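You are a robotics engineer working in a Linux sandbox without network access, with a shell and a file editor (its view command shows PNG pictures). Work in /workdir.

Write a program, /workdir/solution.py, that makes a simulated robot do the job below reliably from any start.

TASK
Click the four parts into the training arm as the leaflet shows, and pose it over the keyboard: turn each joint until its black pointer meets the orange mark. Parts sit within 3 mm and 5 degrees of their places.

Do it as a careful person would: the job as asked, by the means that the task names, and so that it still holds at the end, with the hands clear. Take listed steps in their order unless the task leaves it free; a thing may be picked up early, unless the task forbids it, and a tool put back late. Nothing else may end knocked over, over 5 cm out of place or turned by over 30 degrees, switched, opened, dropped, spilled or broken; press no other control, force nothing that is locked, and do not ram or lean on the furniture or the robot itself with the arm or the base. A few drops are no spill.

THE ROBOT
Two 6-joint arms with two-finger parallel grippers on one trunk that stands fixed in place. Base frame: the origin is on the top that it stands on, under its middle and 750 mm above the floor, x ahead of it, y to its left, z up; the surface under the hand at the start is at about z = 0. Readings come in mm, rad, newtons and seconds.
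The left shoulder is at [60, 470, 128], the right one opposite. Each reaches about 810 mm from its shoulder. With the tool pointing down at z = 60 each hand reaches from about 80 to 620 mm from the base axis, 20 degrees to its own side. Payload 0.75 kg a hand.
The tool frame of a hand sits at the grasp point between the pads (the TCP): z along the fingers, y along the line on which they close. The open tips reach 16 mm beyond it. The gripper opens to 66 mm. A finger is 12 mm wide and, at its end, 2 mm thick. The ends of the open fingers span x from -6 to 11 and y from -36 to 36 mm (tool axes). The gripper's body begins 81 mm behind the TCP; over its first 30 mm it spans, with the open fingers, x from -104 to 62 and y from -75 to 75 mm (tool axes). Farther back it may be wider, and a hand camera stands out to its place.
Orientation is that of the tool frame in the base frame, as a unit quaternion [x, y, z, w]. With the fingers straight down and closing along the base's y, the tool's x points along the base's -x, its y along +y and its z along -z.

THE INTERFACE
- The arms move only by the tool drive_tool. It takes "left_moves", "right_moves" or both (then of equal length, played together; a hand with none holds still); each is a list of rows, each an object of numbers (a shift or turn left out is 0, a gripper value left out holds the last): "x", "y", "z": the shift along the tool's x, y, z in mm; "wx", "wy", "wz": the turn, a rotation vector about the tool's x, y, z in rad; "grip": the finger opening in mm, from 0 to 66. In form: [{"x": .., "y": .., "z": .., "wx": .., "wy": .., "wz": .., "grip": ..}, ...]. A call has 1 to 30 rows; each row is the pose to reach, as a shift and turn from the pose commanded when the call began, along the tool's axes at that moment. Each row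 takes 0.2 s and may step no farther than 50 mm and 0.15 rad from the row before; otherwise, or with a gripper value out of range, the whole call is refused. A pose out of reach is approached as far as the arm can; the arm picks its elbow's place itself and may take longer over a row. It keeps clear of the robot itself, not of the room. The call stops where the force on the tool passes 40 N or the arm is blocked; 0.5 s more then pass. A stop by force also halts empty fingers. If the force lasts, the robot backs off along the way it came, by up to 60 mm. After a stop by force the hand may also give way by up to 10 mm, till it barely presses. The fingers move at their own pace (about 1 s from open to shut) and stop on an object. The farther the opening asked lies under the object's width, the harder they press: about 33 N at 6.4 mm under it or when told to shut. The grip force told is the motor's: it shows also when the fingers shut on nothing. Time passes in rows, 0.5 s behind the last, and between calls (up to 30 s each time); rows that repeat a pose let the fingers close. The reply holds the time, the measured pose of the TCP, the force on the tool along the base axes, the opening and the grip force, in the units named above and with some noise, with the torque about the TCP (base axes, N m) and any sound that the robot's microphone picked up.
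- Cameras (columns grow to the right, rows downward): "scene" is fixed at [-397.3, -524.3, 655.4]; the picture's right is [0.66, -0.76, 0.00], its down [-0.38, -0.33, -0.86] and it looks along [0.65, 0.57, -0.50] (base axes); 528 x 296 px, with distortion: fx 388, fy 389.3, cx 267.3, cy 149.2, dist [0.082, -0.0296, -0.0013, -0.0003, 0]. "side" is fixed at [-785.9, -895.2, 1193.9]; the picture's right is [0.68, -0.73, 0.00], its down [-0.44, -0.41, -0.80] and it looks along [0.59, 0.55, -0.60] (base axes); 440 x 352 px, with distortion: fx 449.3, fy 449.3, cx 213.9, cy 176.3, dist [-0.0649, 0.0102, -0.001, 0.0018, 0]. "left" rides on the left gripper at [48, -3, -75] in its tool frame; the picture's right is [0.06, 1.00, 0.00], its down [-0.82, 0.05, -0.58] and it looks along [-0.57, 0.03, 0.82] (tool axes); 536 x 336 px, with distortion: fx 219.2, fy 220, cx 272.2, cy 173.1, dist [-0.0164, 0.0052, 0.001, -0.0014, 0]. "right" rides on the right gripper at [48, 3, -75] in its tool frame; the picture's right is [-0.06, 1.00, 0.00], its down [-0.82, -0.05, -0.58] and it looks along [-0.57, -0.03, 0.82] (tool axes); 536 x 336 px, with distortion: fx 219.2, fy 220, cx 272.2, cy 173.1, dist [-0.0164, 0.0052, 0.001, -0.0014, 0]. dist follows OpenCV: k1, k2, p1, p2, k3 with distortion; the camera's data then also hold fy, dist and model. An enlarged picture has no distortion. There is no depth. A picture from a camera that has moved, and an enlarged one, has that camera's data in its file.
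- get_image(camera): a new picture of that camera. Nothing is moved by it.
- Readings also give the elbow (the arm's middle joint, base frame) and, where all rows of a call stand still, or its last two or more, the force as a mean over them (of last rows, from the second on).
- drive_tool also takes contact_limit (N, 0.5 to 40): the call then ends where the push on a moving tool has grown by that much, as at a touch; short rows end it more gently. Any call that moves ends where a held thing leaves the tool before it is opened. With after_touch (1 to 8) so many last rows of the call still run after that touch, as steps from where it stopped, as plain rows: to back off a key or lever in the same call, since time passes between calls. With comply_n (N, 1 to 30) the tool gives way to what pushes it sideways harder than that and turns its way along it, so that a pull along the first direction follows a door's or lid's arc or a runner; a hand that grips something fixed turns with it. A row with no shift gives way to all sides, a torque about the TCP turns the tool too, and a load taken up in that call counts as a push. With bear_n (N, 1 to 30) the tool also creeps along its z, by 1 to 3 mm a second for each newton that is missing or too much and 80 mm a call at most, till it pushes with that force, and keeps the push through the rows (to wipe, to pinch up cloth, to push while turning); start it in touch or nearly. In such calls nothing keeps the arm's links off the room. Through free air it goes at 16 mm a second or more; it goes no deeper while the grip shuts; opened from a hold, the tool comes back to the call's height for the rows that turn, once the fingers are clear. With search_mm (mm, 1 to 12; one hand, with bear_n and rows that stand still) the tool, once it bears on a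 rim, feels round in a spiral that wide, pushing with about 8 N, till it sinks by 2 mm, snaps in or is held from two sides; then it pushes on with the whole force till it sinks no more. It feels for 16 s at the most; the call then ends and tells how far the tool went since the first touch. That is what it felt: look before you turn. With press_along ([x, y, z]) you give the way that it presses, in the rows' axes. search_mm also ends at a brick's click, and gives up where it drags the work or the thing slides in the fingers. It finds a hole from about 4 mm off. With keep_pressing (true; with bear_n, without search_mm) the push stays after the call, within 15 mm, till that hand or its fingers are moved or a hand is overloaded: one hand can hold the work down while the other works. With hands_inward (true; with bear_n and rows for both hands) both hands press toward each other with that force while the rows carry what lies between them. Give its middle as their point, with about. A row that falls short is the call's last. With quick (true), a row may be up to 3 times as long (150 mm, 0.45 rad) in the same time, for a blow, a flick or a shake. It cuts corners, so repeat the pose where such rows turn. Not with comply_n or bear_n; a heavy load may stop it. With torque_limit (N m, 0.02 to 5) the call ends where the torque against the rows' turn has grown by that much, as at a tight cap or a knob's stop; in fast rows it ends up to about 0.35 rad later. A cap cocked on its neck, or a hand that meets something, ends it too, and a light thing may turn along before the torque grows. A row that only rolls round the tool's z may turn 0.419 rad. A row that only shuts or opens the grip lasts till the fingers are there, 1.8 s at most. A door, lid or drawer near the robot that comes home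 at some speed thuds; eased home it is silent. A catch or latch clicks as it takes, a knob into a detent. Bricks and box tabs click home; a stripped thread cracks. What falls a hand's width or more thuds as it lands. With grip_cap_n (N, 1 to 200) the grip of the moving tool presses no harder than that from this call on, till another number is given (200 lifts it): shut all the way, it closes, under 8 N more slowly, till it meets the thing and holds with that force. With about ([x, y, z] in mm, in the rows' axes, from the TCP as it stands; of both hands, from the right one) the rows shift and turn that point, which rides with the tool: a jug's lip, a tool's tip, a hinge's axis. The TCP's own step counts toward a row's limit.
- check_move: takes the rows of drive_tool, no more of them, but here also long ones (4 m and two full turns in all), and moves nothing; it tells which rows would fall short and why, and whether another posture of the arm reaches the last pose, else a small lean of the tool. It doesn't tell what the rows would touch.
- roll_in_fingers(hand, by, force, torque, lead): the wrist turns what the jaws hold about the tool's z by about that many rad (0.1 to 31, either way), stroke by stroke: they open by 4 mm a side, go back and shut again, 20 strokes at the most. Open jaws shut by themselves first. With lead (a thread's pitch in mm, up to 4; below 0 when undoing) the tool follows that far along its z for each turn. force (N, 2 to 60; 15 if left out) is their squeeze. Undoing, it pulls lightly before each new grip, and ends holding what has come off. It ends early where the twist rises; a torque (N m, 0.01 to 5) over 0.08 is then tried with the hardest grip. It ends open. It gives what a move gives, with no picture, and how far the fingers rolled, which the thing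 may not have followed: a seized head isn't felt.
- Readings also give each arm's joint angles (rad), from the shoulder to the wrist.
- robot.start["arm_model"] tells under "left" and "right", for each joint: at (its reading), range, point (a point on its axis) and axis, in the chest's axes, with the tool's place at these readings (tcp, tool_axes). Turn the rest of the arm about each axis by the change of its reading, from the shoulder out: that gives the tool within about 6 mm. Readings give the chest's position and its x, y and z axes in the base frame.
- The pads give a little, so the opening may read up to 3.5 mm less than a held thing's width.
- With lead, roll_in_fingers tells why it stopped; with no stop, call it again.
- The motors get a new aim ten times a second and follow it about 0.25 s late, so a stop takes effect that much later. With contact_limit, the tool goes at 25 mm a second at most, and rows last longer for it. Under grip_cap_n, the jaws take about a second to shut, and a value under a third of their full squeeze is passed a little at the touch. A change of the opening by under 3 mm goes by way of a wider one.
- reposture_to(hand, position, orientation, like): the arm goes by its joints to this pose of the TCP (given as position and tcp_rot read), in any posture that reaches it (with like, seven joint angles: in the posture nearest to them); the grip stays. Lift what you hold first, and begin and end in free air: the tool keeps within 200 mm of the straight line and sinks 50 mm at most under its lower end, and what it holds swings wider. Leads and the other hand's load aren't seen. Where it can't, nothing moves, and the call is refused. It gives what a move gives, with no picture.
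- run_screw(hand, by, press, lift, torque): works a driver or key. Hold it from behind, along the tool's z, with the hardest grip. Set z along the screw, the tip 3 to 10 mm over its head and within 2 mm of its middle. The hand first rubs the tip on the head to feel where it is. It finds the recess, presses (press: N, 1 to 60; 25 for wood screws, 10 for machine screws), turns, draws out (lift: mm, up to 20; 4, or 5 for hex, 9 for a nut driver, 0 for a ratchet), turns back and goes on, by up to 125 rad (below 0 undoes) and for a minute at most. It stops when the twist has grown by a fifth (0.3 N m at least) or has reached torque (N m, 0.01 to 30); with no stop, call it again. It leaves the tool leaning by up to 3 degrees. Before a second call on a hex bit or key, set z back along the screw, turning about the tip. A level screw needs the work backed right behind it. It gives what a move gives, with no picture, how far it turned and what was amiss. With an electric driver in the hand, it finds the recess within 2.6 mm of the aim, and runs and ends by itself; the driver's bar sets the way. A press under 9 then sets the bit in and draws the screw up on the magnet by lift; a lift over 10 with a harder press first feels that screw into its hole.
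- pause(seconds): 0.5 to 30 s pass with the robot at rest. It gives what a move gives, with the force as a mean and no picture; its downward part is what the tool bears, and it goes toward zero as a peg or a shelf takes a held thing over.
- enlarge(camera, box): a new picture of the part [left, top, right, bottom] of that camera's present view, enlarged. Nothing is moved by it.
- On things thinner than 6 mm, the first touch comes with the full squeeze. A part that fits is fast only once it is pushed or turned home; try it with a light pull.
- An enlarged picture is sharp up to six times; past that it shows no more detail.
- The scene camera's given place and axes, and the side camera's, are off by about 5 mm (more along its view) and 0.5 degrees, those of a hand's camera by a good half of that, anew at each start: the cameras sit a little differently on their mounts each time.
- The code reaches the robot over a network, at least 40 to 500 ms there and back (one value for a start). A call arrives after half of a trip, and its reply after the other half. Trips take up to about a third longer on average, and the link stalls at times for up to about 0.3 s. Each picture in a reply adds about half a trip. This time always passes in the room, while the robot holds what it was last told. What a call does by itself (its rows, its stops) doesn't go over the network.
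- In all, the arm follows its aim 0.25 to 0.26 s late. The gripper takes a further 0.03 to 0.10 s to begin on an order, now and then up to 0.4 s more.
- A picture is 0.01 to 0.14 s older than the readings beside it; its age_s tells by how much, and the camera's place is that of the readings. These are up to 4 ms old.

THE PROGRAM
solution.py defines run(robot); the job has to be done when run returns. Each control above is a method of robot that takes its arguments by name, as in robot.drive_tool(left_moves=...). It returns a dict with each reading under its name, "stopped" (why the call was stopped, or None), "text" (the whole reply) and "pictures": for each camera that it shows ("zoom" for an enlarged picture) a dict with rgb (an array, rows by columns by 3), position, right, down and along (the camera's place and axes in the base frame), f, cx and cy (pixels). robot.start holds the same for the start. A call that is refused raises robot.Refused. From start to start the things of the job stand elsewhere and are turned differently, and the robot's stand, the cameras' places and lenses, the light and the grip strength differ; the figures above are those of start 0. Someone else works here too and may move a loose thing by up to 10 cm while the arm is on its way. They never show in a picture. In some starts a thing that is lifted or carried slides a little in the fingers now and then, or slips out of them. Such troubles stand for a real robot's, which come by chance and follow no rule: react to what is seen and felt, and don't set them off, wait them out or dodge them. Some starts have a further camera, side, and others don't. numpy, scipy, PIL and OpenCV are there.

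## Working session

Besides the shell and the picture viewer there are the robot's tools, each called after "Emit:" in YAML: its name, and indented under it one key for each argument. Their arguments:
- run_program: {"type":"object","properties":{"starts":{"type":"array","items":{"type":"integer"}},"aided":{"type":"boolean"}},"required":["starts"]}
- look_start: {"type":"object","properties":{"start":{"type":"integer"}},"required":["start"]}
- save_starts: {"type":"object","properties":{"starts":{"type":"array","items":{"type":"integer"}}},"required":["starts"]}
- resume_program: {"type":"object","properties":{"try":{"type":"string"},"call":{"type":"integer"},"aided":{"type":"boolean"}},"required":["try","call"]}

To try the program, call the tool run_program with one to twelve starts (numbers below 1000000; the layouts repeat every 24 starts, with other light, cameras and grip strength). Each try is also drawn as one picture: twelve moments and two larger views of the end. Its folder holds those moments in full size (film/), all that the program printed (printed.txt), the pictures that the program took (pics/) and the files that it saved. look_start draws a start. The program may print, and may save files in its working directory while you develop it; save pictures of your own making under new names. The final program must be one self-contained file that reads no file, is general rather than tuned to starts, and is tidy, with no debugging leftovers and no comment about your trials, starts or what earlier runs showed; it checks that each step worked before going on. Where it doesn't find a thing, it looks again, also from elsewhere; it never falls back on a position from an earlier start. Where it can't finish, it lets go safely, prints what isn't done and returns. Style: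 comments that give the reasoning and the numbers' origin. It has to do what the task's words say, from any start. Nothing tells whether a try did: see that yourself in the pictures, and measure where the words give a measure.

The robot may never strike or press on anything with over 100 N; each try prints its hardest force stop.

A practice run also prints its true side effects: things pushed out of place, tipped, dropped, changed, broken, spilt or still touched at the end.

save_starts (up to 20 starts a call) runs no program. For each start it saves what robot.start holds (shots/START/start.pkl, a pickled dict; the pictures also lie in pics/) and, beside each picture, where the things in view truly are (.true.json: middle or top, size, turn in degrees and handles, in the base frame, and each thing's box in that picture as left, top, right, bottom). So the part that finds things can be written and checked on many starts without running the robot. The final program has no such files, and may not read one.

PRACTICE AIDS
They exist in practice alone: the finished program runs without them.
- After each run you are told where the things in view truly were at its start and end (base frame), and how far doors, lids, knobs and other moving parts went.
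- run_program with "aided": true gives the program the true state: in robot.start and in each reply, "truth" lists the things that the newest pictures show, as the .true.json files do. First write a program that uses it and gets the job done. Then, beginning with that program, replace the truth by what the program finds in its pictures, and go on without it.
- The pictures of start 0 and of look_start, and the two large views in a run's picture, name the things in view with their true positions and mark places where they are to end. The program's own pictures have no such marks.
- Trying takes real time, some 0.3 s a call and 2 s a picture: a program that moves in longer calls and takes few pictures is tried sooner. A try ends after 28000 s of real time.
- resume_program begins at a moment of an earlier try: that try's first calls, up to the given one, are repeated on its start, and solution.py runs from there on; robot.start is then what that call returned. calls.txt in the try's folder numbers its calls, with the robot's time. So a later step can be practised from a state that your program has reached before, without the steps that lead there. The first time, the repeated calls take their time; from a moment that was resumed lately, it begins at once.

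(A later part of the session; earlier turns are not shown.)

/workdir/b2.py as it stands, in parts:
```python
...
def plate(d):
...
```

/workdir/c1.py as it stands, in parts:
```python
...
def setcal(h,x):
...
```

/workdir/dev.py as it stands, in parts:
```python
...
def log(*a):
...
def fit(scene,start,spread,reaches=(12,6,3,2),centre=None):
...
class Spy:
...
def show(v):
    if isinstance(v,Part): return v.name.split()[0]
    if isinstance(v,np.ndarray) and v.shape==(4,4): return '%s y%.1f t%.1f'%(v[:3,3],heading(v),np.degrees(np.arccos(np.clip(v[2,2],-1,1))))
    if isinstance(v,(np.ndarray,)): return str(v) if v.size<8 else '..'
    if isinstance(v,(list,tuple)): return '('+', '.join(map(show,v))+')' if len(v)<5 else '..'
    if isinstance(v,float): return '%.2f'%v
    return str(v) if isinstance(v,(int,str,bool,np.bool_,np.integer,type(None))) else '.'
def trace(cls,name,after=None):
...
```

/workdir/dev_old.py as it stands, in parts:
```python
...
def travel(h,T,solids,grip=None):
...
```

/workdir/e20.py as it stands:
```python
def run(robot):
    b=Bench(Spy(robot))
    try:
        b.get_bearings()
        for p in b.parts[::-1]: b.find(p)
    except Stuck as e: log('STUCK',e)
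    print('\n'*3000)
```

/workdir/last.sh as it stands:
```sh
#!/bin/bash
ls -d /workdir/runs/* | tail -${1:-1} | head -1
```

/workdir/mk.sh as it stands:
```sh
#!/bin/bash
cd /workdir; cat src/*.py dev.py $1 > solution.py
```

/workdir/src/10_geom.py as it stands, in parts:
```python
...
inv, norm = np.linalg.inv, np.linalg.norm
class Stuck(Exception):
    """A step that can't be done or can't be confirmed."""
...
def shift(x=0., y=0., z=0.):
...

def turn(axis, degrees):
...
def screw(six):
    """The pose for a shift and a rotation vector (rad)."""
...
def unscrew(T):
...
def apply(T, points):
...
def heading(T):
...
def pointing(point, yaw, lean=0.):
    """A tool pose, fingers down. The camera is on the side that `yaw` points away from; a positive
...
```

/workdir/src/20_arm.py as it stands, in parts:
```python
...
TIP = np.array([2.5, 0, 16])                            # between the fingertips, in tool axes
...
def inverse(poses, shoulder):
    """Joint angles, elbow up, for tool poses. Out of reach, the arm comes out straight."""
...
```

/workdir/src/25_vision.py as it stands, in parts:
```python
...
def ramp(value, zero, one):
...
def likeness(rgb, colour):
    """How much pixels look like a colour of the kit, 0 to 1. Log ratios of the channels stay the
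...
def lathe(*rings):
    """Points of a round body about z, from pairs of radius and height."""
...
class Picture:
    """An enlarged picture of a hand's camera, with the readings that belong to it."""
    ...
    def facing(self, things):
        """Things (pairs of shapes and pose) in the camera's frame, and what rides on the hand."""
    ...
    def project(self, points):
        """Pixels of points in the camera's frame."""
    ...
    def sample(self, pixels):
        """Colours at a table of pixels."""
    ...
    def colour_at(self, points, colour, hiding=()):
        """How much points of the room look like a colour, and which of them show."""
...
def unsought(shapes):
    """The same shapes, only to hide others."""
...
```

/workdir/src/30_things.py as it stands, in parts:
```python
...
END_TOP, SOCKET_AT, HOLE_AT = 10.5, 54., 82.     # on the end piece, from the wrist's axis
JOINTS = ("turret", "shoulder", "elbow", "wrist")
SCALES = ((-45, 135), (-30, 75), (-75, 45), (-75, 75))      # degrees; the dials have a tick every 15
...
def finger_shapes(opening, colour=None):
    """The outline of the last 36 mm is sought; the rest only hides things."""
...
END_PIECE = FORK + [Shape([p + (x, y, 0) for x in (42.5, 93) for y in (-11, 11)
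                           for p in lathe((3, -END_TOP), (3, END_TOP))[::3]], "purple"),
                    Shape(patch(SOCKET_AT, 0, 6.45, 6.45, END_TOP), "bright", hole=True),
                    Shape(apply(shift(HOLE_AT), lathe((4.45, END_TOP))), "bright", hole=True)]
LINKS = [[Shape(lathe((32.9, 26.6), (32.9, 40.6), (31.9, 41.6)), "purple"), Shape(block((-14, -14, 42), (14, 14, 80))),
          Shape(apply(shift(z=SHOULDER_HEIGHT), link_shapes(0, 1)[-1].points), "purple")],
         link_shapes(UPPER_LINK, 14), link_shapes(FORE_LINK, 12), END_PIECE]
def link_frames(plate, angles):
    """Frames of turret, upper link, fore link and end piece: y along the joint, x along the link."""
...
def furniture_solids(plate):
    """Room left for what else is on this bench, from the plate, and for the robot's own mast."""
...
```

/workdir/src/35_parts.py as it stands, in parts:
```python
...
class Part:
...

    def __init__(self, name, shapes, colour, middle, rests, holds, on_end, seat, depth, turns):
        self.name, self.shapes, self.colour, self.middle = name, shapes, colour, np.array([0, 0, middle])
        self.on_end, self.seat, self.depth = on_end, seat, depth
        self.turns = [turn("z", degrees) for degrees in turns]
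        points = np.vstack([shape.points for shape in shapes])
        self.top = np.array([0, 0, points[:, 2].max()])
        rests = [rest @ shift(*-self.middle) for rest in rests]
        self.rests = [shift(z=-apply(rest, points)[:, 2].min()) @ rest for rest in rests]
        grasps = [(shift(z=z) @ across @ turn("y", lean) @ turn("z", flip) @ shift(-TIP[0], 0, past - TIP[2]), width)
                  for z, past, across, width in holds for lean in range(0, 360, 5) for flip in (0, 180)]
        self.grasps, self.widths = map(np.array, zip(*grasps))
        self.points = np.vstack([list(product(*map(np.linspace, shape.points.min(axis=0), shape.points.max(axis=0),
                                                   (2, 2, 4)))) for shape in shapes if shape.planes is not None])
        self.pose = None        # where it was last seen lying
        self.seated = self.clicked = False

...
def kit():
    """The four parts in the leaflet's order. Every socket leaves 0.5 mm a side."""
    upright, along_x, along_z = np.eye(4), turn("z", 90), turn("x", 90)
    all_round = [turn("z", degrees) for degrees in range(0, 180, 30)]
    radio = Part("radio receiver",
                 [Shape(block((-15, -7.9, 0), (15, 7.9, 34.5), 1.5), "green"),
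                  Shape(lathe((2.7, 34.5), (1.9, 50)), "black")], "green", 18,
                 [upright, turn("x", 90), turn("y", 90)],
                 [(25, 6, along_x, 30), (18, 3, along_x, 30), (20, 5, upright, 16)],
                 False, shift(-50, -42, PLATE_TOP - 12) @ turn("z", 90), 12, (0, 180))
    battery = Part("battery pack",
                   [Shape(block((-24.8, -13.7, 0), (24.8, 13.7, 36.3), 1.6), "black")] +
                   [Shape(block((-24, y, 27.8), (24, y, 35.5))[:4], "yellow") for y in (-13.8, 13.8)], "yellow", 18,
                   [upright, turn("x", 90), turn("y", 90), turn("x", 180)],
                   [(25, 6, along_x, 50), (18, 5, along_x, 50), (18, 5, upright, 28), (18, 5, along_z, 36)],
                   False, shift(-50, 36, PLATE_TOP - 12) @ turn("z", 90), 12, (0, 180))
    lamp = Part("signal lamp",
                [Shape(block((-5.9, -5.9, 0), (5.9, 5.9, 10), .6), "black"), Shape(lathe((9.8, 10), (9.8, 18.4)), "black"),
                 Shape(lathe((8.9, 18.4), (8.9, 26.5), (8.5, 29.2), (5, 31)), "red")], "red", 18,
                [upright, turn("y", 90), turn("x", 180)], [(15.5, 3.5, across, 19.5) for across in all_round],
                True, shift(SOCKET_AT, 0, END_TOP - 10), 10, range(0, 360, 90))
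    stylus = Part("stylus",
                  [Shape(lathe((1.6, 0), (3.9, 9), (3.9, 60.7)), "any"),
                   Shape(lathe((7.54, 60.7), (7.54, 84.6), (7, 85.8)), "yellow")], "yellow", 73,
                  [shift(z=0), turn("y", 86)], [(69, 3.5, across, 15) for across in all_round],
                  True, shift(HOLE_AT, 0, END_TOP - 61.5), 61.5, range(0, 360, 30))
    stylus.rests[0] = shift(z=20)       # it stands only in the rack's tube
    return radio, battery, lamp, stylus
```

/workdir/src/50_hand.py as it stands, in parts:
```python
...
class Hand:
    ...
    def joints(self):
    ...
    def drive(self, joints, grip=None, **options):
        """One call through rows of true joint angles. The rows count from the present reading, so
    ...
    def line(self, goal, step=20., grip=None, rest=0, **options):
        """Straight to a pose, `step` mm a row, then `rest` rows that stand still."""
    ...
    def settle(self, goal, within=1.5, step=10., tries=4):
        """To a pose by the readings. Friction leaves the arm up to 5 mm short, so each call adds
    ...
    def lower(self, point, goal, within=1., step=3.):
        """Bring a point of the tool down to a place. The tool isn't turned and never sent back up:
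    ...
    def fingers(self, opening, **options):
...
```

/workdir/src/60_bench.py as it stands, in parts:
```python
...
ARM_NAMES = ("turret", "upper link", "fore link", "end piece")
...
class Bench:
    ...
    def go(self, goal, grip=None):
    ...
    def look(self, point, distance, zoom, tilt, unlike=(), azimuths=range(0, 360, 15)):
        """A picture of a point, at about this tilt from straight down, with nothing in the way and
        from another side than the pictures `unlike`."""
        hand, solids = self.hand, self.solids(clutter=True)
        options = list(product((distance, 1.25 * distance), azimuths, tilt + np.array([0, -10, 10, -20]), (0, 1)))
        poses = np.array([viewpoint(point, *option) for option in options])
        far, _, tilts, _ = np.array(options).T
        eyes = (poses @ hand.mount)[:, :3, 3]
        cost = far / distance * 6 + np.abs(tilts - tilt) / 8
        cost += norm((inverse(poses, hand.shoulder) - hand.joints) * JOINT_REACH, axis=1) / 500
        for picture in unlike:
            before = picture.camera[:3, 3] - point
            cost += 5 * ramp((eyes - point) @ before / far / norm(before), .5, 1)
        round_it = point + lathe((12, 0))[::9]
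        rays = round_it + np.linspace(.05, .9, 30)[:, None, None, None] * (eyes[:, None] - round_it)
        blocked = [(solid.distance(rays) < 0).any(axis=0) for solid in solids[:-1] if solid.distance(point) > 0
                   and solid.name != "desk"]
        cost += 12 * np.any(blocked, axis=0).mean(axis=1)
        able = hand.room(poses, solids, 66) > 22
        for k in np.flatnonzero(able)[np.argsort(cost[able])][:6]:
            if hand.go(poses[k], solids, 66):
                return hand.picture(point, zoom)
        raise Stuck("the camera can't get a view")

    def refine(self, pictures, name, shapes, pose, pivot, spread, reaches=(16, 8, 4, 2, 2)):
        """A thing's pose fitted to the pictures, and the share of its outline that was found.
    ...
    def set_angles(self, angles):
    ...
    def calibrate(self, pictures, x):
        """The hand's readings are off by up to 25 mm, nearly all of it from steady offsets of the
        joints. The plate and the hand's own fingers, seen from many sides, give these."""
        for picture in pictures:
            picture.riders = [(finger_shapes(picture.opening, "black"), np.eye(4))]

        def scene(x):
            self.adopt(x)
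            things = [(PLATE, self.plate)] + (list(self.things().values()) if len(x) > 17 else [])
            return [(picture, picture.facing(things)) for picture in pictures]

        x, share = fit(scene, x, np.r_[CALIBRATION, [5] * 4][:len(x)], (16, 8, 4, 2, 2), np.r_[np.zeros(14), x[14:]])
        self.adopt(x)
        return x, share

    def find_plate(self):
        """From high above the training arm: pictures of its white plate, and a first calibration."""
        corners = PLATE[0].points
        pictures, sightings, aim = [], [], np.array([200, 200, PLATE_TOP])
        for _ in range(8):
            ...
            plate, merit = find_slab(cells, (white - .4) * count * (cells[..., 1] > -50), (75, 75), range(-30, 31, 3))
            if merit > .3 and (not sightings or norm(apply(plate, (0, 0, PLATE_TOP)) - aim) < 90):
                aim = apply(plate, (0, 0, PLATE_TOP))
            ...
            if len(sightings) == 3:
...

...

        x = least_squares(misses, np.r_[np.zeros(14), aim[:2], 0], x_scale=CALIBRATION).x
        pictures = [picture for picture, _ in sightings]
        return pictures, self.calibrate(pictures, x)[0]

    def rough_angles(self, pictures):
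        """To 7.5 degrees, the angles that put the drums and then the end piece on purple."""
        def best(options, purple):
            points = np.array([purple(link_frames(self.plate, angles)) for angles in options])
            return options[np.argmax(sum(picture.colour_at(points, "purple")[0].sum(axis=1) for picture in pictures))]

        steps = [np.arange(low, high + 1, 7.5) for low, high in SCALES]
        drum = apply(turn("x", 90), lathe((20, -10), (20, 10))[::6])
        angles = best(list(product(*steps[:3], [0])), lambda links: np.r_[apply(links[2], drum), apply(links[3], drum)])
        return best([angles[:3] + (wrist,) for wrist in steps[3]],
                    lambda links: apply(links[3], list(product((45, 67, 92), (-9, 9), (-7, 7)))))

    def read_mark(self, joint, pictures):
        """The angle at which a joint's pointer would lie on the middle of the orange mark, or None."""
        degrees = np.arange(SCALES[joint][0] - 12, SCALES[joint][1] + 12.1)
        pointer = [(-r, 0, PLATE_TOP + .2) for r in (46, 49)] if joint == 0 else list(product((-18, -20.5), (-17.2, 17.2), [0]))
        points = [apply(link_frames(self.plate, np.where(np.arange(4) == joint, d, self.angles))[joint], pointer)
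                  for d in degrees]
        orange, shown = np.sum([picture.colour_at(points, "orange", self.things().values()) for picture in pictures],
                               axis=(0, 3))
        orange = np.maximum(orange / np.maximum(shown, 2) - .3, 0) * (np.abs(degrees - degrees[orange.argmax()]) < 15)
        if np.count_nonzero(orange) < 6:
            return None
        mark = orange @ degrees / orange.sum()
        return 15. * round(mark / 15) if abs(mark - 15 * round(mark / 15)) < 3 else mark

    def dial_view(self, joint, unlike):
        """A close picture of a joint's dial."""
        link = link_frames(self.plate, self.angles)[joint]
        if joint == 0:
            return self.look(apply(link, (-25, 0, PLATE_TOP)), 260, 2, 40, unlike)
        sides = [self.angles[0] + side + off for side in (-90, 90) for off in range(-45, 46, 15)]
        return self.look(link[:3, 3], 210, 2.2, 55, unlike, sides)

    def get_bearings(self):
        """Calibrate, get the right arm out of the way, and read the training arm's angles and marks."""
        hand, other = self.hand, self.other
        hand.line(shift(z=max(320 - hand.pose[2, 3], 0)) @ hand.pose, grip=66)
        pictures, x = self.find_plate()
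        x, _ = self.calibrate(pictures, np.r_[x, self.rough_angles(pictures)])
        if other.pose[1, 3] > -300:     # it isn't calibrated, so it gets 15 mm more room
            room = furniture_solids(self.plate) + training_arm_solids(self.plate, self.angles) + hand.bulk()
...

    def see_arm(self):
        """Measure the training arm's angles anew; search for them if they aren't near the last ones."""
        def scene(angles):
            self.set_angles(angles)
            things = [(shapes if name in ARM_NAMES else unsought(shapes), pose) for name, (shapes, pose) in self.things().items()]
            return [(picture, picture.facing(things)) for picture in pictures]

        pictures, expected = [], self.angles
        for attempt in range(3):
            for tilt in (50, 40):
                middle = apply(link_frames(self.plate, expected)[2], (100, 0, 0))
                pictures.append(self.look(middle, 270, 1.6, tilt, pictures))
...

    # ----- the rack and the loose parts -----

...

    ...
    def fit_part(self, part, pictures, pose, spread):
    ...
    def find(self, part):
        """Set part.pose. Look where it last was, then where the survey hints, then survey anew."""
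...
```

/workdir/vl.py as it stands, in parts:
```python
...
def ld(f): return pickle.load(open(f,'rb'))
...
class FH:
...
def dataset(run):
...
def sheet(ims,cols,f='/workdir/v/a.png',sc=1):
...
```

```bash
cd /workdir && python3 - <<'EOF'
p='src/60_bench.py'; s=open(p).read()
a=s.index('    def rough_angles'); b=s.index('    def read_mark')
s=s[:a]+'''    def rough_angles(self, pictures):
        """To 7.5 degrees, the angles at which the model covers the most purple and the least else.
        Only those are drawn that put the drums, and then the end piece, on purple."""
        def ranked(options, purple):
            points = np.array([purple(link_frames(self.plate, angles)) for angles in options])
            merit = sum(picture.colour_at(points, "purple")[0].sum(axis=1) for picture in pictures)
            return [options[k] for k in np.argsort(-merit)]

        def covered(angles):
            merit = 0
            for picture, purple, back in zip(pictures, purples, backs):
                mask = np.zeros(purple.shape, np.uint8)
                for shapes, link in zip(LINKS, link_frames(self.plate, angles)):
                    for shape in (shape for shape in shapes if shape.colour == "purple"):
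                        pixels = np.clip(picture.project(apply(back @ link, shape.points)), -2000, 2000)
                        cv2.fillConvexPoly(mask, cv2.convexHull(np.int32(pixels)), 1)
                merit += np.sum(purple[mask > 0] - .3) / (purple.sum() + 500)
            return merit

        purples, backs = zip(*[(likeness(picture.rgb, "purple"), inv(picture.camera)) for picture in pictures])
        steps = [np.arange(low, high + 1, 7.5) for low, high in SCALES]
        drum, end = apply(turn("x", 90), lathe((20, -10), (20, 10))[::6]), list(product((45, 67, 92), (-9, 9), (-7, 7)))
        options = ranked(list(product(*steps[:3], [0])), lambda links: np.r_[apply(links[2], drum), apply(links[3], drum)])
        options = [ranked([angles[:3] + (wrist,) for wrist in steps[3]], lambda links: apply(links[3], end))[0]
                   for angles in options[:150]]
        return max(options, key=covered)

    def fit_angles(self, pictures, angles):
        """The training arm's angles from a guess; True if the pictures bear them out."""
        def scene(angles):
            self.set_angles(angles)
            things = [(shapes if name in ARM_NAMES[1:] else unsought(shapes), pose)
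                      for name, (shapes, pose) in self.things().items()]
            return [(picture, picture.facing(things)) for picture in pictures]

        before = self.angles, self.end
        angles, share = fit(scene, angles, [4] * 4, (24, 16, 8, 4, 2, 2))
        self.set_angles(angles)
        if share < .6:
            self.angles, self.end = before
        return share >= .6

'''+s[b:]
a=s.index('    def see_arm'); b=s.index('    # ----- the rack')
s=s[:a]+'''    def see_arm(self):
        """Measure the training arm's angles anew; search for them if they aren't near the last ones."""
        pictures, middle = [], apply(link_frames(self.plate, self.angles)[2], (100, 0, 0))
        for attempt in range(3):
            for tilt in (50, 40):
                pictures.append(self.look(middle, 270, 1.6, tilt, pictures))
            if self.fit_angles(pictures, self.angles) or self.fit_angles(pictures, self.rough_angles(pictures)):
                return
        raise Stuck("the training arm's pose can't be made out")

'''+s[b:]
s=s.replace('''        x, _ = self.calibrate(pictures, np.r_[x, self.rough_angles(pictures)])
''','''        while not self.fit_angles(pictures, self.rough_angles(pictures)):
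            if len(pictures) == 7:
                raise Stuck("the training arm's pose can't be made out")
            pictures.append(self.look(apply(self.plate, (0, 0, 100)), 380, 1.3, 40, pictures))
            x, _ = self.calibrate(pictures, x)
        x, _ = self.calibrate(pictures, np.r_[x, self.angles])
''')
s=s.replace('''        for picture in pictures:
            picture.riders = [(finger_shapes(picture.opening, "black"), np.eye(4))]

''','''        pictures = [copy(picture) for picture in pictures]
        for picture in pictures:
            picture.riders = [(finger_shapes(picture.opening, "black"), np.eye(4))]

''')
s=s.replace("cost += 5 * ramp((eyes - point) @ before / far / norm(before), .5, 1)","cost += 8 * ramp((eyes - point) @ before / far / norm(before), .5, 1) ** 2")
open(p,'w').write(s)
p='dev.py'; s=open(p).read()
s=s.replace("isinstance(v,float)","isinstance(v,(float,np.floating))")
open(p,'w').write(s)
EOF
cat > ob.py <<'EOF'
"offline bench from a run's pictures"
from vl import *
def load(run,ns):
    run=glob.glob('/workdir/runs/%s*'%run)[0]
    b=Bench.__new__(Bench); b.parts=kit(); b.plate=b.angles=b.rack=b.end=None; b.overview=[]
    d0=ld(run+'/p001.pkl'); h=b.hand=FH(d0['mount']); h.told_shoulder=d0['told']; P=[]
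    for n in ns:
        d=ld(run+'/p%03d.pkl'%n); h.shoulder,h.offsets,h.mount,h.opening,h.hold=d['shoulder'],d['offsets'],d['mount'],d['opening'],d['hold']
        h.joints=inverse(d['read'],h.told_shoulder)[0]+h.offsets
        p=Picture(d['shot'],h); p.raw=d['shot']['rgb']; p.hold=d['hold']; P.append(p)
    return b,P
EOF
cat > t.py <<'EOF'
from ob import *
import time
b,P=load('032',[1,2,3,4,5]); b.plate=shift(166.11,206.33)@turn('z',-1.37)
for S in (P[1:4],P[:3],P[2:4],P[:1]+P[3:4]):
    t0=time.time(); a=b.rough_angles(S); print(a,b.fit_angles(S,a),b.angles,time.time()-t0); b.angles=None
sheet([p.raw for p in P[:1]],1)
EOF
python3 t.py
```

```text
(np.float64(15.0), np.float64(37.5), np.float64(-7.5), np.float64(0.0)) False None 4.017585754394531
(np.float64(97.5), np.float64(0.0), np.float64(37.5), np.float64(7.5)) False None 4.0743396282196045
(np.float64(90.0), np.float64(0.0), np.float64(37.5), np.float64(-22.5)) False None 3.355686664581299
(np.float64(90.0), np.float64(0.0), np.float64(45.0), np.float64(-52.5)) True [ 90.68   1.31  44.72 -44.94] 3.541553258895874
```

View /workdir/v/a.png

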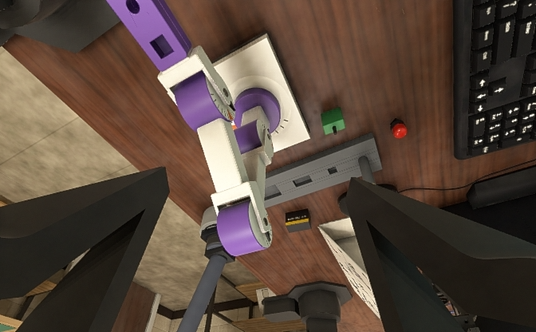

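```bash
cd /workdir && python3 - <<'EOF'
p='src/60_bench.py'; s=open(p).read()
a=s.index('    def rough_angles'); b=s.index('    def fit_angles')
s=s[:a]+'''    def rough_angles(self, pictures):
        """To 7.5 degrees, the angles at which balls round the purple bodies take in the most purple
        pixels for their size: first without the end piece, then with it for the best 300."""
        balls = [(0, (0, 0, 34), 36), (1, (0, 0, 0), 28), (2, (0, 0, 0), 28), (3, (0, 0, 0), 28),
                 (3, (54, 0, 0), 19), (3, (84, 0, 0), 19)]

        def ranked(options, balls):
            links = np.array([link_frames(self.plate, angles) for angles in options])
            merit = np.zeros(len(options))
            for picture in pictures:
                pixels = 5 * np.argwhere(likeness(picture.rgb[::5, ::5], "purple") > .5)[:, ::-1]
                rays = np.c_[(pixels - picture.centre) / picture.f, np.ones(len(pixels))]
                rays /= norm(rays, axis=1, keepdims=True)
                taken = False
                for link, point, radius in balls:
                    at = apply(inv(picture.camera), links[:, link, :3] @ np.r_[point, 1])
                    squared = np.sum(at ** 2, axis=1)
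                    taken = taken | (squared[:, None] - (at @ rays.T) ** 2 < radius ** 2)
                    merit -= .2 * np.pi * (radius * picture.f / 5) ** 2 / squared / (len(rays) + 30)
                merit += taken.sum(axis=1) / (len(rays) + 30)
            return [options[k] for k in np.argsort(-merit)]

        steps = [np.arange(low, high + 1, 7.5) for low, high in SCALES]
        options = ranked(list(product(*steps[:3], [0])), balls[:4])[:300]
        return ranked([angles[:3] + (wrist,) for angles in options for wrist in steps[3]], balls)[0]

'''+s[b:]
open(p,'w').write(s)
EOF
cat > t.py <<'EOF'
from ob import *
import time
b,P=load('032',[1,2,3,4,5]); b.plate=shift(166.11,206.33)@turn('z',-1.37)
for S in (P[1:4],P[:3],P[2:4],P[:1]+P[3:4],P[:4]):
    t0=time.time(); a=b.rough_angles(S); print(np.array(a),b.fit_angles(S,a),b.angles,time.time()-t0); b.angles=None
from c1 import setcal
cal=ld('cal2.pkl')
for run in cal:
    D,h,Q=dataset(run); b.plate=setcal(h,cal[run]); b.hand=h
    for S in (('q0','q3','s0'),('q1','q4','q5'),('q2','q6')):
        S=[Q[k] for k in S]; a=b.rough_angles(S); print(run,np.array(a),b.fit_angles(S,a),b.angles); b.angles=None
EOF
python3 t.py
```

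```text
[ 90.   0.  45. -45.] False None 2.420382499694824
[ 90.   0.  45. -45.] True [ 90.13   0.63  44.07 -44.47] 2.3695106506347656
[ 90.   0.  45. -45.] False None 2.2490651607513428
[ 90.   0.  45. -45.] True [ 90.7    1.29  44.69 -44.77] 2.354871988296509
[ 90.   0.  45. -45.] False None 2.588616132736206
020_start0 [ 90.   0.  45. -45.] True [ 90.01  -0.17  45.07 -44.87]
020_start0 [ 90.   0.  45. -45.] True [ 89.89  -0.02  45.01 -45.07]
020_start0 [ 90.   0.  45. -45.] False None
020_start9 [ 90.    0.   45.  -37.5] True [ 90.11   2.11  45.08 -39.22]
020_start9 [ 90.    0.   45.  -37.5] True [ 90.13   2.33  44.97 -39.28]
020_start9 [ 90.    0.   45.  -37.5] False None
020_start14 [ 90.   0.  45. -45.] True [ 90.07  -0.04  45.13 -45.34]
020_start14 [ 90.   0.  45. -45.] True [ 90.16   0.07  45.02 -45.23]
020_start14 [ 90.   0.  45. -45.] False None
020_start21 [ 90.   0.  45. -45.] True [ 90.    -0.13  44.93 -44.7 ]
020_start21 [ 90.   0.  45. -45.] True [ 90.05   0.14  44.92 -45.37]
020_start21 [ 90.   0.  45. -45.] False None
```

```bash
cd /workdir && cat > t.py <<'EOF'
import vl
from ob import *
_f=vl.fit
def f(*a):
    x,s=_f(*a); print('%.2f'%s,end=' '); return x,s
vl.fit=f
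b,P=load('032',[1,2,3,4,5]); b.plate=shift(166.11,206.33)@turn('z',-1.37)
A=([90,0,45,-45],[15,52,-22,-7],[90,0,37,-10],[110,0,45,-45])
for S in (P[1:4],P[:3],P[2:4],P[:1]+P[3:4],P[:4]):
    for a in A: b.fit_angles(S,a)
    print()
from c1 import setcal
cal=ld('cal2.pkl')
for run in cal:
    D,h,Q=dataset(run); b.plate=setcal(h,cal[run]); b.hand=h
    for S in (('q0','q3','s0'),('q2','q6')):
        for a in A: b.fit_angles([Q[k] for k in S],a)
        print(end=' | ')
    print()
EOF
python3 t.py
```

```text
0.55 0.14 0.27 0.15 
0.63 0.07 0.38 0.19 
0.57 0.12 0.26 0.12 
0.73 0.05 0.27 0.15 
0.60 0.08 0.34 0.16 
0.69 0.07 0.29 0.16  | 0.47 0.00 0.43 0.31  | 
0.60 0.07 0.36 0.16  | 0.46 0.00 0.47 0.26  | 
0.64 0.06 0.28 0.14  | 0.45 0.00 0.40 0.29  | 
0.60 0.06 0.32 0.13  | 0.47 0.00 0.42 0.28  | 
```

```bash
cd /workdir && python3 - <<'EOF'
p='src/60_bench.py'; s=open(p).read()
s=s.replace('''        if share < .6:
            self.angles, self.end = before
        return share >= .6
''','''        if share < .45:         # the dials hide a third of the purple outline; a wrong pose finds under .4
            self.angles, self.end = before
        return share >= .45
''')
s=s.replace('''        pictures = [picture for picture, _ in sightings]
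        return pictures, self.calibrate(pictures, x)[0]
''','''        return pictures, self.calibrate(pictures, x)[0]
''')
s=s.replace("if len(pictures) == 7:","if len(pictures) >= 9:")
open(p,'w').write(s)
EOF
./mk.sh e20.py
```

```text
(no output)
```

Emit:
run_program:
  starts: [0]
  aided: true

```text
start 0: the program ran to its end; ended at 170 s after 64 calls; force stops 0; side effects: none; picture: runs/033_start0/film.png
truly, at the start (base frame, mm): battery pack middle [152.0, -51.0, 18.0], turned -7.0 degrees; radio receiver middle [282.0, 144.0, 25.0], turned 177.0 degrees; signal lamp middle [366.0, 90.0, 16.0], turned 40.0 degrees; stylus middle [307.0, 53.0, 63.0], turned 2.0 degrees; usb stick middle [372.0, -192.0, 154.0], turned -177.0 degrees; training arm elbow middle [192.0, 274.0, 166.0], turned to 45.0 degrees (shut -75.0, open 45.0); training arm wrist middle [192.0, 348.0, 145.0], turned to -45.0 degrees (shut -75.0, open 75.0); training arm shoulder middle [192.0, 210.0, 196.0], turned to 0.0 degrees (shut -30.0, open 75.0); left mouse button middle [322.0, -44.0, 23.0], slid to -0.0 (shut 0.0, open 1.0); scroll wheel middle [325.0, -59.0, 22.0], turned to -0.0 degrees (shut 0.0, open 360.0); right mouse button middle [318.0, -73.0, 23.0], slid to -0.0 (shut 0.0, open 1.0); disc tray middle [451.0, -214.0, 262.0], slid to 0.0 (shut 0.0, open 130.0); mouse middle [295.0, -55.0, 18.0], turned -98.0 degrees; keypad point key middle [469.0, 21.0, 20.0], slid to -0.0 (shut 0.0, open 4.0); keypad enter key middle [479.0, 2.0, 21.0], slid to -0.0 (shut 0.0, open 4.0); keypad zero key middle [468.0, 49.0, 20.0], slid to -0.0 (shut 0.0, open 4.0)
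truly, at the end (base frame, mm): battery pack middle [152.0, -51.0, 18.0], turned -7.0 degrees; radio receiver middle [282.0, 144.0, 25.0], turned 177.0 degrees; signal lamp middle [366.0, 90.0, 16.0], turned 40.0 degrees; stylus middle [307.0, 53.0, 63.0], turned 2.0 degrees; training arm elbow middle [192.0, 274.0, 166.0], turned to 45.0 degrees (shut -75.0, open 45.0); training arm wrist middle [192.0, 348.0, 145.0], turned to -45.0 degrees (shut -75.0, open 75.0); training arm shoulder middle [192.0, 210.0, 196.0], turned to 0.0 degrees (shut -30.0, open 75.0); training arm turret middle [192.0, 210.0, 68.0], turned to 90.0 degrees (shut -45.0, open 135.0); training arm leaflet middle [265.0, -285.0, 115.0], turned -90.0 degrees; training arm middle [170.0, 210.0, 13.0], turned -90.0 degrees; eject button middle [388.0, -222.0, 255.0], slid to -0.0 (shut 0.0, open 1.0); fan lead middle [328.0, 488.0, 19.0]; space key middle [462.0, 290.0, 20.0], slid to -0.0 (shut 0.0, open 4.0); left alt key middle [461.0, 356.0, 20.0], slid to -0.0 (shut 0.0, open 4.0); fan lead middle [285.0, 512.0, 20.0]; left system key middle [460.0, 380.0, 20.0], slid to -0.0 (shut 0.0, open 4.0)
truly, parts that move: training arm elbow turns from -75 (shut) to 45 (open) degrees: 45 at the start, 45 to 45 on the way, 45 at the end; training arm wrist turns from -75 (shut) to 75 (open) degrees: -45 at the start, -45 to -45 on the way, -45 at the end; training arm shoulder turns from -30 (shut) to 75 (open) degrees: 0 at the start, 0 to 0 on the way, 0 at the end; left mouse button slides from 0 (shut) to 1 (open) mm: -0 at the start, -0 to -0 on the way, -0 at the end; scroll wheel turns from 0 (shut) to 360 (open) degrees: -0 at the start, -0 to -0 on the way, -0 at the end; right mouse button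 slides from 0 (shut) to 1 (open) mm: -0 at the start, -0 to -0 on the way, -0 at the end; disc tray slides from 0 (shut) to 130 (open) mm: 0 at the start, 0 to 0 on the way, 0 at the end; keypad point key slides from 0 (shut) to 4 (open) mm: -0 at the start, -0 to -0 on the way, -0 at the end
```

```bash
cd /workdir && cat $(./last.sh)/log.txt
```

```text
  slab ([129. 126.   0.] y-27.0 t0.0, 0.20)
  slab ([177. 201.   0.] y0.0 t0.0, 0.38)
  slab ([171. 210.   0.] y-3.0 t0.0, 0.30)
  slab ([159. 204.   0.] y0.0 t0.0, 0.37)
  slab ([153. 204.   0.] y0.0 t0.0, 0.37)
  f001 calibrate 0.81 [164.23, 211.14, -0.12] [2, 3, 4, 5]
rough_angles(..) c18-18 t38 -> (90.00, 0.00, 45.00, -45.00) 
  f002 fit_angles 0.71 [89.77, -0.44, 45.48, -44.68] [2, 3, 4, 5]
  f003 calibrate 0.82 [164.32, 210.75, -0.41, 89.88, -0.06, 45.03, -44.59] [2, 3, 4, 5]
  f004 calibrate 0.84 [164.55, 209.35, -0.47, 89.97, 0.2, 45.12, -45.41] [6, 7, 8, 9]
  f005 calibrate 0.82 [164.66, 209.67, -0.33, 90.03, 0.1, 45.08, -45.02] [10, 11, 12, 13]
read_mark(0, ..) c43-43 t113 -> None 
read_mark(1, ..) c43-43 t113 -> 60.00 
read_mark(2, ..) c43-43 t113 -> -45.00 
read_mark(3, ..) c43-43 t113 -> -15.00 
  f006 calibrate 0.79 [164.65, 209.62, -0.36, 90.0, 0.01, 45.02, -44.89] [14, 15, 16, 17]
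read_mark(0, ..) c53-53 t139 -> None 
read_mark(1, ..) c53-53 t139 -> 60.00 
read_mark(2, ..) c53-53 t139 -> -45.00 
read_mark(3, ..) c53-53 t139 -> -15.00 
  f007 calibrate 0.79 [164.75, 209.61, -0.33, 90.03, -0.02, 45.02, -44.89] [18, 19, 20, 21]
read_mark(0, ..) c64-64 t170 -> None 
read_mark(1, ..) c64-64 t170 -> 60.00 
read_mark(2, ..) c64-64 t170 -> -45.00 
read_mark(3, ..) c64-64 t170 -> -15.00 
get_bearings() c2-64 t170 STUCK the training arm's pose or its marks can't be made out
STUCK the training arm's pose or its marks can't be made out
```

```bash
cd /workdir && cat > t.py <<'EOF'
from ob import *
b,P=load('033',[6,7,8,9,10,14,18,21]); b.plate=shift(164.75,209.61)@turn('z',-.33); b.set_angles([90,0,45,-45])
ims=[]
g=np.stack(np.meshgrid(np.arange(-60,10,.25),np.arange(-35,35,.25),26.2,indexing='ij'),-1)[:,:,0]
F=b.plate@shift(22)@turn('z',15)
for p in P[:7]:
    px=p.project(apply(inv(p.camera)@F,g)); im=np.uint8(p.sample(px))
    for r in (46,49): cv2.circle(im,(140,int((60-r)*4)),2,(0,255,255),-1)
    ims.append(im); o,s=p.colour_at(apply(F,[(-r,0,26.2) for r in (40,43,46,49)]),'orange',b.things().values()); print(o,s,im[70,140])
sheet(ims,4)
EOF
python3 t.py
```

```text
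[1.   1.   0.39 0.  ] [ True  True  True  True] [251 128  43]
[0.93 1.   0.02 0.  ] [ True  True  True  True] [216 108  47]
[0.64 0.44 0.02 0.  ] [ True  True  True  True] [254 144  74]
[1. 1. 0. 0.] [ True  True  True  True] [254 138  52]
[0.82 0.97 0.41 0.  ] [ True  True  True  True] [186  92  41]
[0.1  1.   0.04 0.  ] [ True  True  True  True] [252 130  50]
[1. 1. 0. 0.] [ True  True  True  True] [196  95  38]
```

View /workdir/v/a.png

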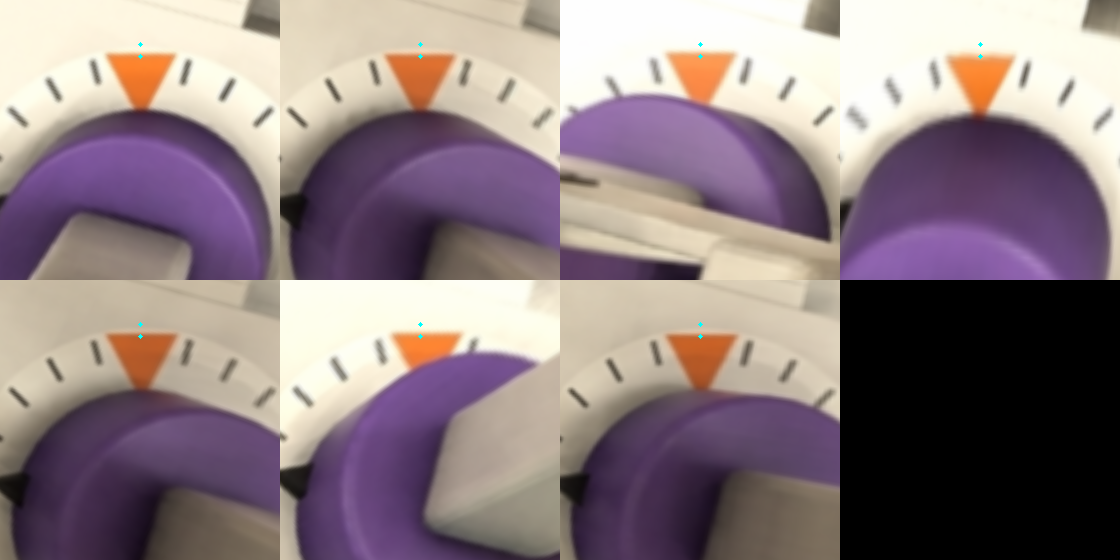

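```bash
cd /workdir && sed -i 's/for r in (46, 49)\]/for r in (41, 43.5)]/; s/if merit > .3 and (not sightings/if merit > .26 and (not sightings/' src/60_bench.py && cat > src/70_job.py <<'EOF'


# ---------------------------------------------------------------------------------------------
# The job.
# ---------------------------------------------------------------------------------------------

SPARE = 12.             # mm by which the fingers open wider than what they take
ON_MARK = 1.5           # degrees; a mark's triangle is some 20 wide, and an angle is seen to 0.4

# Grips on the end piece, in its frame, with the width there. Across the fork on the wrist's axis,
# the hand leads the first three joints. It turns the wrist from the side, by top and bottom.
AXIS_GRIPS = [(turn("y", lean) @ turn("z", flip) @ shift(-TIP[0]), 42.)
              for lean in range(0, 360, 10) for flip in (0, 180)]
SIDE_GRIPS = [(shift(x) @ turn("z", side * slant) @ turn("x", side * 90) @ turn("z", flip), width)
              for x, width in ((68, 21.), (34, 24.)) for side in (1, -1) for slant in (-30, -15, 0, 15, 22, 30, 40)
              for flip in (0, 180)]


def lean_of(tools):
    """Degrees between the fingers and straight down."""
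    return np.degrees(np.arccos(np.clip(-tools[..., 2, 2], -1, 1)))


class Job(Bench):

    # ----- joints -----

    def grip_cost(self, grip, width, way):
        """How tight it gets for the hand if it comes in to this grip and leads the arm this way."""
        tools = [link_frames(self.plate, angles)[3] @ grip for angles in way]
        room = self.hand.room([tool @ shift(z=-back) for tool in tools[::len(tools) - 1] for back in (25, 50)] + tools,
                              furniture_solids(self.plate)[:1], width + SPARE).min()
        now = self.angles, self.end
        for k in (0, len(way) // 2, -1):
            if room > 1:
                self.set_angles(way[k])
                room = min(room, self.hand.room([tools[k] @ shift(z=-back) for back in (0, 25, 50)], self.solids(),
                                                width + SPARE).min())
        self.angles, self.end = now
        return 10 / room + lean_of(np.array(tools)).mean() / 40 if room > 1 else np.inf

    def swing(self, grips, goal):
        """Take hold of the end piece and lead it till the arm has these angles."""
        hand = self.hand
        way = np.linspace(self.angles, goal, int(np.abs(goal - self.angles).max() / 4) + 2)
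        costs = [self.grip_cost(grip, width, way) + 10 / (20 + grip[0, 3]) * 20 for grip, width in grips]
        if min(costs) == np.inf:
            raise Stuck("there is no room to take hold of the training arm")
        grip, width = grips[np.argmin(costs)]
        tool = self.end @ grip
        self.go(tool @ shift(z=-50), width + SPARE)
        hand.settle(tool @ shift(z=-40))
        hand.settle(tool)
        hand.fingers(0)
        try:
            if abs(hand.opening - width + 1.5) > 3:
                raise Stuck("the fingers missed the training arm")
            # Along the closing fingers the arm has given way to the hand; across them it hasn't.
            off = unscrew(inv(tool) @ hand.pose) * [1, 0, 1, 0, 1, 0]
            tools = [link_frames(self.plate, angles)[3] @ grip @ screw(off) for angles in way[1:]]
            hand.drive(inverse(tools, hand.shoulder))
            self.set_angles(goal)
            hand.settle(tools[-1], .8, 3, 6)
        finally:
            hand.fingers(width + SPARE)
            hand.line(hand.pose @ shift(z=-55), 10)

    def turn_to_mark(self, last):
        """Bring the joints up to this one to their marks."""
        for _ in range(5):
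            due = np.arange(4) <= last
            wrong = due & (np.abs(self.angles - self.marks) > ON_MARK)
            if not wrong.any():
                return
            goal = np.where(due, self.marks, self.angles)
            if wrong[:3].any():
                goal[3] = self.angles[3]
                if last == 1:       # the elbow gives way as the shoulder leans, or the wrist would meet the desk
                    goal[2] = np.clip(self.angles[1] + self.angles[2] - goal[1], *SCALES[2])
            self.swing(AXIS_GRIPS if wrong[:3].any() else SIDE_GRIPS, goal)
            self.see_arm()
        raise Stuck("the %s doesn't come to its mark" % JOINTS[np.argmax(wrong)])

    # ----- choosing grasps -----

    def grasp_costs(self, part, pose, spare=SPARE, most_lean=65):
        """What each of the part's grasps costs where it lies like this: little if the hand stands
        upright with room round it. The hand comes straight down, so the fingers close level."""
        tools, solids = pose @ part.grasps, self.solids(part.name)
        able = (lean_of(tools) < most_lean) & (np.abs(tools[:, 2, 1]) < .2)
        room = np.zeros(len(tools))
        for width in set(part.widths[able]):
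            these = able & (part.widths == width)
            room[these] = np.min([self.hand.room(shift(z=z) @ tools[these], solids, width + spare)
                                  for z in (0, 15, 40, 80)], axis=0)
        return np.where(room > 1.5, 6 / np.maximum(room, 1) + (lean_of(tools) / 35) ** 2, np.inf)

    def seat_costs(self, part):
        """For each turn that leaves the part the same, what each grasp costs at its seat. At the end
        piece the camera has to be on the side of the tip, or the fork and the drum hide the socket."""
        costs = []
        for spin in part.turns:
            cost = self.grasp_costs(part, self.seat(part) @ spin, 8, part.most_lean)
            costs.append(cost + 4 * (1 - (part.seat @ spin @ part.grasps)[:, 0, 0]) * part.on_end)
        return np.array(costs)

    def free_spot(self, part):
        """A place on the desk that the hand can reach from the most sides."""
        spots = [apply(self.plate, (x, y, 0)) for x in range(-100, 221, 30) for y in range(-240, 200, 30)]
        solids = self.solids(part.name)
        return max(spots, key=lambda spot: np.clip(self.hand.room(
            [pointing(spot + [0, 0, 32], yaw, lean) for yaw in range(0, 360, 45) for lean in (-45, 0, 45)],
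            [solid for solid in solids if solid.name != "desk"], 40), 0, 50).sum())

    def plan(self, part):
        """The grasp to take now, and the pose in which to set the part down for a new grasp; None
        for that if it can go straight to its seat."""
        here, onward = self.grasp_costs(part, part.pose), self.seat_costs(part).min(axis=0)
        if (here + onward).min() < 9:
            return np.argmin(here + onward), None
        spot = self.free_spot(part)
        stages = [shift(*spot) @ turn("z", yaw) @ rest for rest in part.rests[:2] for yaw in range(0, 360, 30)
                  if apply(rest, part.points)[:, 2].min() < 1]
        costs = np.array([self.grasp_costs(part, stage) for stage in stages])
        direct = onward
        for _ in range(3):      # each round allows one more setting down, at a cost of 4
            via = costs + 4 + (costs + onward).min(axis=1, keepdims=True)
            onward = np.minimum(direct, via.min(axis=0))
        k = np.argmin(here + onward)
        if here[k] + onward[k] == np.inf:
            raise Stuck("there is no room to take the %s" % part.name)
        return k, None if onward[k] == direct[k] else stages[np.argmin(via[:, k])]

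    # ----- carrying -----

    def over(self, tool, opening=None, but=None):
        """The lowest pose straight over this one from which the hand is free to travel."""
        poses = [shift(z=z) @ tool for z in range(30, 180, 10)]
        return poses[np.argmax(np.minimum(self.hand.room(poses, self.solids(but, clutter=True), opening), 12))]

    def rise(self):
        self.hand.line(self.over(self.hand.pose), 6)

    def pick(self, part, k):
        """Take the part with its grasp k; False if it isn't where it was seen any more."""
        hand, opening = self.hand, part.widths[k] + SPARE
        above = self.over(part.pose @ part.grasps[k], opening)
        self.go(above, opening)
        hand.settle(above, 3, tries=2)
        middle = apply(part.pose, part.middle)
        pose, share = self.fit_part(part, [hand.picture(middle, 2.5)], part.pose, (3, 3, .3, .3, .3, 1))
        if share < .45 or norm(apply(pose, part.middle) - middle) > 2.5:
            return False
        tool = pose @ part.grasps[k]
        hand.settle(shift(z=22) @ tool, 2, 6, 3)
        for height in (10, 0):
            hand.lower(TIP, apply(tool, TIP) + [0, 0, height], 1.)
        hand.fingers(0)
        if abs(hand.opening - part.widths[k] + 1.3) > 2.5:
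            hand.fingers(opening)
            self.rise()
            return False
        hold = inv(hand.pose) @ pose
        hand.part, hand.hold = part, shift(y=-(hold @ part.grasps[k])[1, 3]) @ hold     # the fingers centre it
        hand.width, part.pose = hand.opening, pose
        self.rise()
        self.check_hold()
        return True

    def check_hold(self):
        """See how the part sits in the fingers. One picture tells depth poorly, so that is kept
        unless the part fits much better after a slide or a swing between the pads."""
        hand = self.hand
        if hand.opening < hand.width - 4:
            raise Stuck("the %s has slipped out of the fingers" % hand.part.name)
        picture = hand.picture(apply(hand.pose @ hand.hold, hand.part.middle), 2.5)
        picture.riders = picture.riders[:1]
        (kept, share), (slid, better) = (
            self.refine([picture], hand.part.name, hand.part.shapes, hand.pose @ hand.hold, hand.pose @ shift(z=10), spread)
            for spread in ((1, 1, .3, 1, 1, 1), (5, 1, 5, 1, 8, 1)))
        hand.hold = inv(hand.pose) @ (slid if better > share + .1 else kept)

    def release(self):
        hand = self.hand
        hand.part.pose, hand.part = hand.pose @ hand.hold, None
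        hand.fingers(hand.width + 10)
        self.rise()

    def put(self, pose):
        """Set the held part down on the desk."""
        hand, part = self.hand, self.hand.part
        self.go(self.over(pose @ inv(hand.hold)))
        self.check_hold()
        hand.settle(shift(z=15) @ pose @ inv(hand.hold), 2, 6)
        lowest = min(np.vstack([shape.points for shape in part.shapes]), key=lambda p: apply(hand.pose @ hand.hold, p)[2])
        hand.lower(apply(hand.hold, lowest), apply(pose, lowest) * [1, 1, 0], 1.5, 2)
        self.release()

    # ----- clicking in -----

    def press_in(self, part, spin):
        """Into a socket of the plate, which stands fast: the hand may feel for it and push."""
        hand = self.hand
        seat = self.seat(part) @ spin
        self.go(self.over(shift(z=part.depth) @ seat @ inv(hand.hold)))
        for _ in range(3):
            self.check_hold()
            hand.settle(shift(z=part.depth + 12) @ seat @ inv(hand.hold), 2, 6)
            hand.lower(hand.hold[:3, 3], seat[:3, 3] + [0, 0, part.depth + 1.5], .8, 2)
            snaps = hand.snaps
            hand.drive([hand.joints] * 3, bear_n=15, search_mm=5, press_along=(-hand.pose[2, :3]).tolist())
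            part.clicked = hand.snaps > snaps
            if part.clicked:
                return self.release()
            self.rise()
        raise Stuck("the %s doesn't click in" % part.name)

    def see_end(self, pictures, spread):
        self.end, share = self.refine(pictures, "end piece", END_PIECE, self.end, self.end @ shift(60), spread,
                                      (24, 16, 8, 4, 2, 2))
        if share < .6:
            raise Stuck("the end piece can't be made out")

    def watch_end(self):
        """The end piece gives way to a touch: see where it is now."""
        self.see_end([self.hand.picture(apply(self.end, (66, 0, END_TOP)), 2.5)], (.3, 1, 3, .3, .6, .6))

    def drop_in(self, part, spin):
        """Into a socket of the end piece. A push would move the arm, so the part is aimed by sight
        and let go once it has entered."""
        hand, pictures = self.hand, []
        for offset in ((-30, -8, 45), (0, 0, 35)):
            self.go(self.end @ shift(*offset) @ shift(z=part.depth) @ part.seat @ spin @ inv(hand.hold))
            pictures.append(hand.picture(apply(self.end, (66, 0, END_TOP)), 2.5))
        self.see_end(pictures, (3, 3, 3, .3, 1.7, .6))
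        self.check_hold()
        for _ in range(4):
            mouth = self.seat(part) @ shift(z=part.depth) @ spin
            hand.settle(mouth @ shift(z=14) @ inv(hand.hold), 2, 6)
            for height, within in ((7, 1.), (3, .6), (1, .4)):
                hand.lower(hand.hold[:3, 3], apply(self.seat(part), (0, 0, part.depth + height)), within, 1.)
                self.watch_end()
            for height in (-1.5,) if part.depth < 20 else (-4, -12, -30, -52):
                hand.lower(hand.hold[:3, 3], apply(self.seat(part), (0, 0, part.depth + height)), 1., 1.)
                self.watch_end()
            miss = apply(inv(self.seat(part) @ shift(z=part.depth)), apply(hand.pose, hand.hold[:3, 3]))
            log("   miss", np.round(miss, 2).tolist())
            if np.abs(miss[:2]).max() < .6 or miss[2] < -4:
                return self.release()
            self.rise()
            self.check_hold()
        raise Stuck("the %s doesn't find its socket" % part.name)

    def height_in_seat(self, part):
        """From two sides: how far the part stands proud of its seat, or None if it isn't in it."""
        pictures = []
        for tilt in (55, 45):
            pictures.append(self.look(apply(self.seat(part), (0, 0, part.depth + 5)), 170, 2.4, tilt, pictures))
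        if part.on_end:
            self.see_end(pictures, (3, 3, 4, .3, 2, .6))
        seat = self.seat(part)
        pose, share = max((self.fit_part(part, pictures, seat @ shift(z=z), (1.5, 1.5, 3, 2, 2, 1)) for z in (0, 6)),
                          key=lambda pair: pair[1])
        off = inv(seat) @ pose @ shift(z=part.depth)
        part.seated = share > .5 and norm(off[:2, 3]) < 1.5 and off[2, 2] > np.cos(np.radians(4)) and \
            off[2, 3] < 2 * part.depth - 1
        return off[2, 3] - part.depth if part.seated else None

    def press_home(self, part, proud):
        """With the shut fingertips on its top, a millimetre at a time till it snaps."""
        hand, snaps = self.hand, self.hand.snaps
        top = apply(self.seat(part), part.top)
        tool = pointing(top, heading(self.end) + 180) @ shift(*-TIP)
        self.go(shift(z=proud + 35) @ tool, 0)
        self.watch_end()
        top = apply(self.seat(part), part.top)
        hand.settle(shift(z=proud + 14) @ tool, 2, 6)
        for height in np.r_[proud + 6, np.arange(proud + 1, -5, -1)]:
            hand.lower(TIP, top + [0, 0, height], 1., 1.)
            if hand.snaps > snaps:
                part.clicked = True
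                break
        self.rise()

    def click_in(self, part):
        """One try at getting a part from wherever it is to being clicked home."""
        hand = self.hand
        if part.pose is None:
            self.find(part)
        for _ in range(6):
            k, stage = self.plan(part)
            if self.pick(part, k):
                if stage is None:
                    break
                self.put(stage)
            self.find(part)
        else:
            raise Stuck("the %s can't be taken as its seat needs" % part.name)
        snaps, spin = hand.snaps, part.turns[np.argmin(self.seat_costs(part)[:, k])]
        (self.drop_in if part.on_end else self.press_in)(part, spin)
        part.clicked = hand.snaps > snaps
        for _ in range(3):
            proud = self.height_in_seat(part)
            if proud is None:
                break
            if part.clicked:
                return
            self.press_home(part, proud)
        part.clicked = False
        raise Stuck("the %s isn't home in its seat" % part.name)
EOF
python3 - <<'EOF'
p='/workdir/src/35_parts.py'; s=open(p).read()
s=s.replace("on_end, seat, depth, turns):","on_end, seat, depth, turns, most_lean):")
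s=s.replace("self.on_end, self.seat, self.depth = on_end, seat, depth","self.on_end, self.seat, self.depth, self.most_lean = on_end, seat, depth, most_lean")
s=s.replace("12, (0, 180))","12, (0, 180), 42)").replace("10, range(0, 360, 90))","10, range(0, 360, 90), 16)").replace("61.5, range(0, 360, 30))","61.5, range(0, 360, 30), 65)")
open(p,'w').write(s)
EOF
cat >> dev.py <<'EOF'
for n in ('swing','plan','free_spot','pick','put','press_in','drop_in','height_in_seat','press_home','click_in','release'):
    trace(Job,n,lambda b,*a:'hand %s g%.1f'%(show(b.hand.pose),b.hand.opening))
trace(Job,'check_hold',lambda b:show(b.hand.hold))
EOF
cat > e21.py <<'EOF'
def run(robot):
    b=Job(Spy(robot))
    try:
        b.get_bearings()
        for p in b.parts[::-1]: b.find(p)
        for p in b.parts[:2]: b.click_in(p)
        for j in range(4): b.turn_to_mark(j)
        for p in b.parts[2:]: b.click_in(p); b.see_arm(); b.turn_to_mark(3)
    except Stuck as e: log('STUCK',e)
    print('\n'*3000)
EOF
./mk.sh e21.py && python3 -c "import solution" && rm -f log.txt
```

```text
(no output)
```

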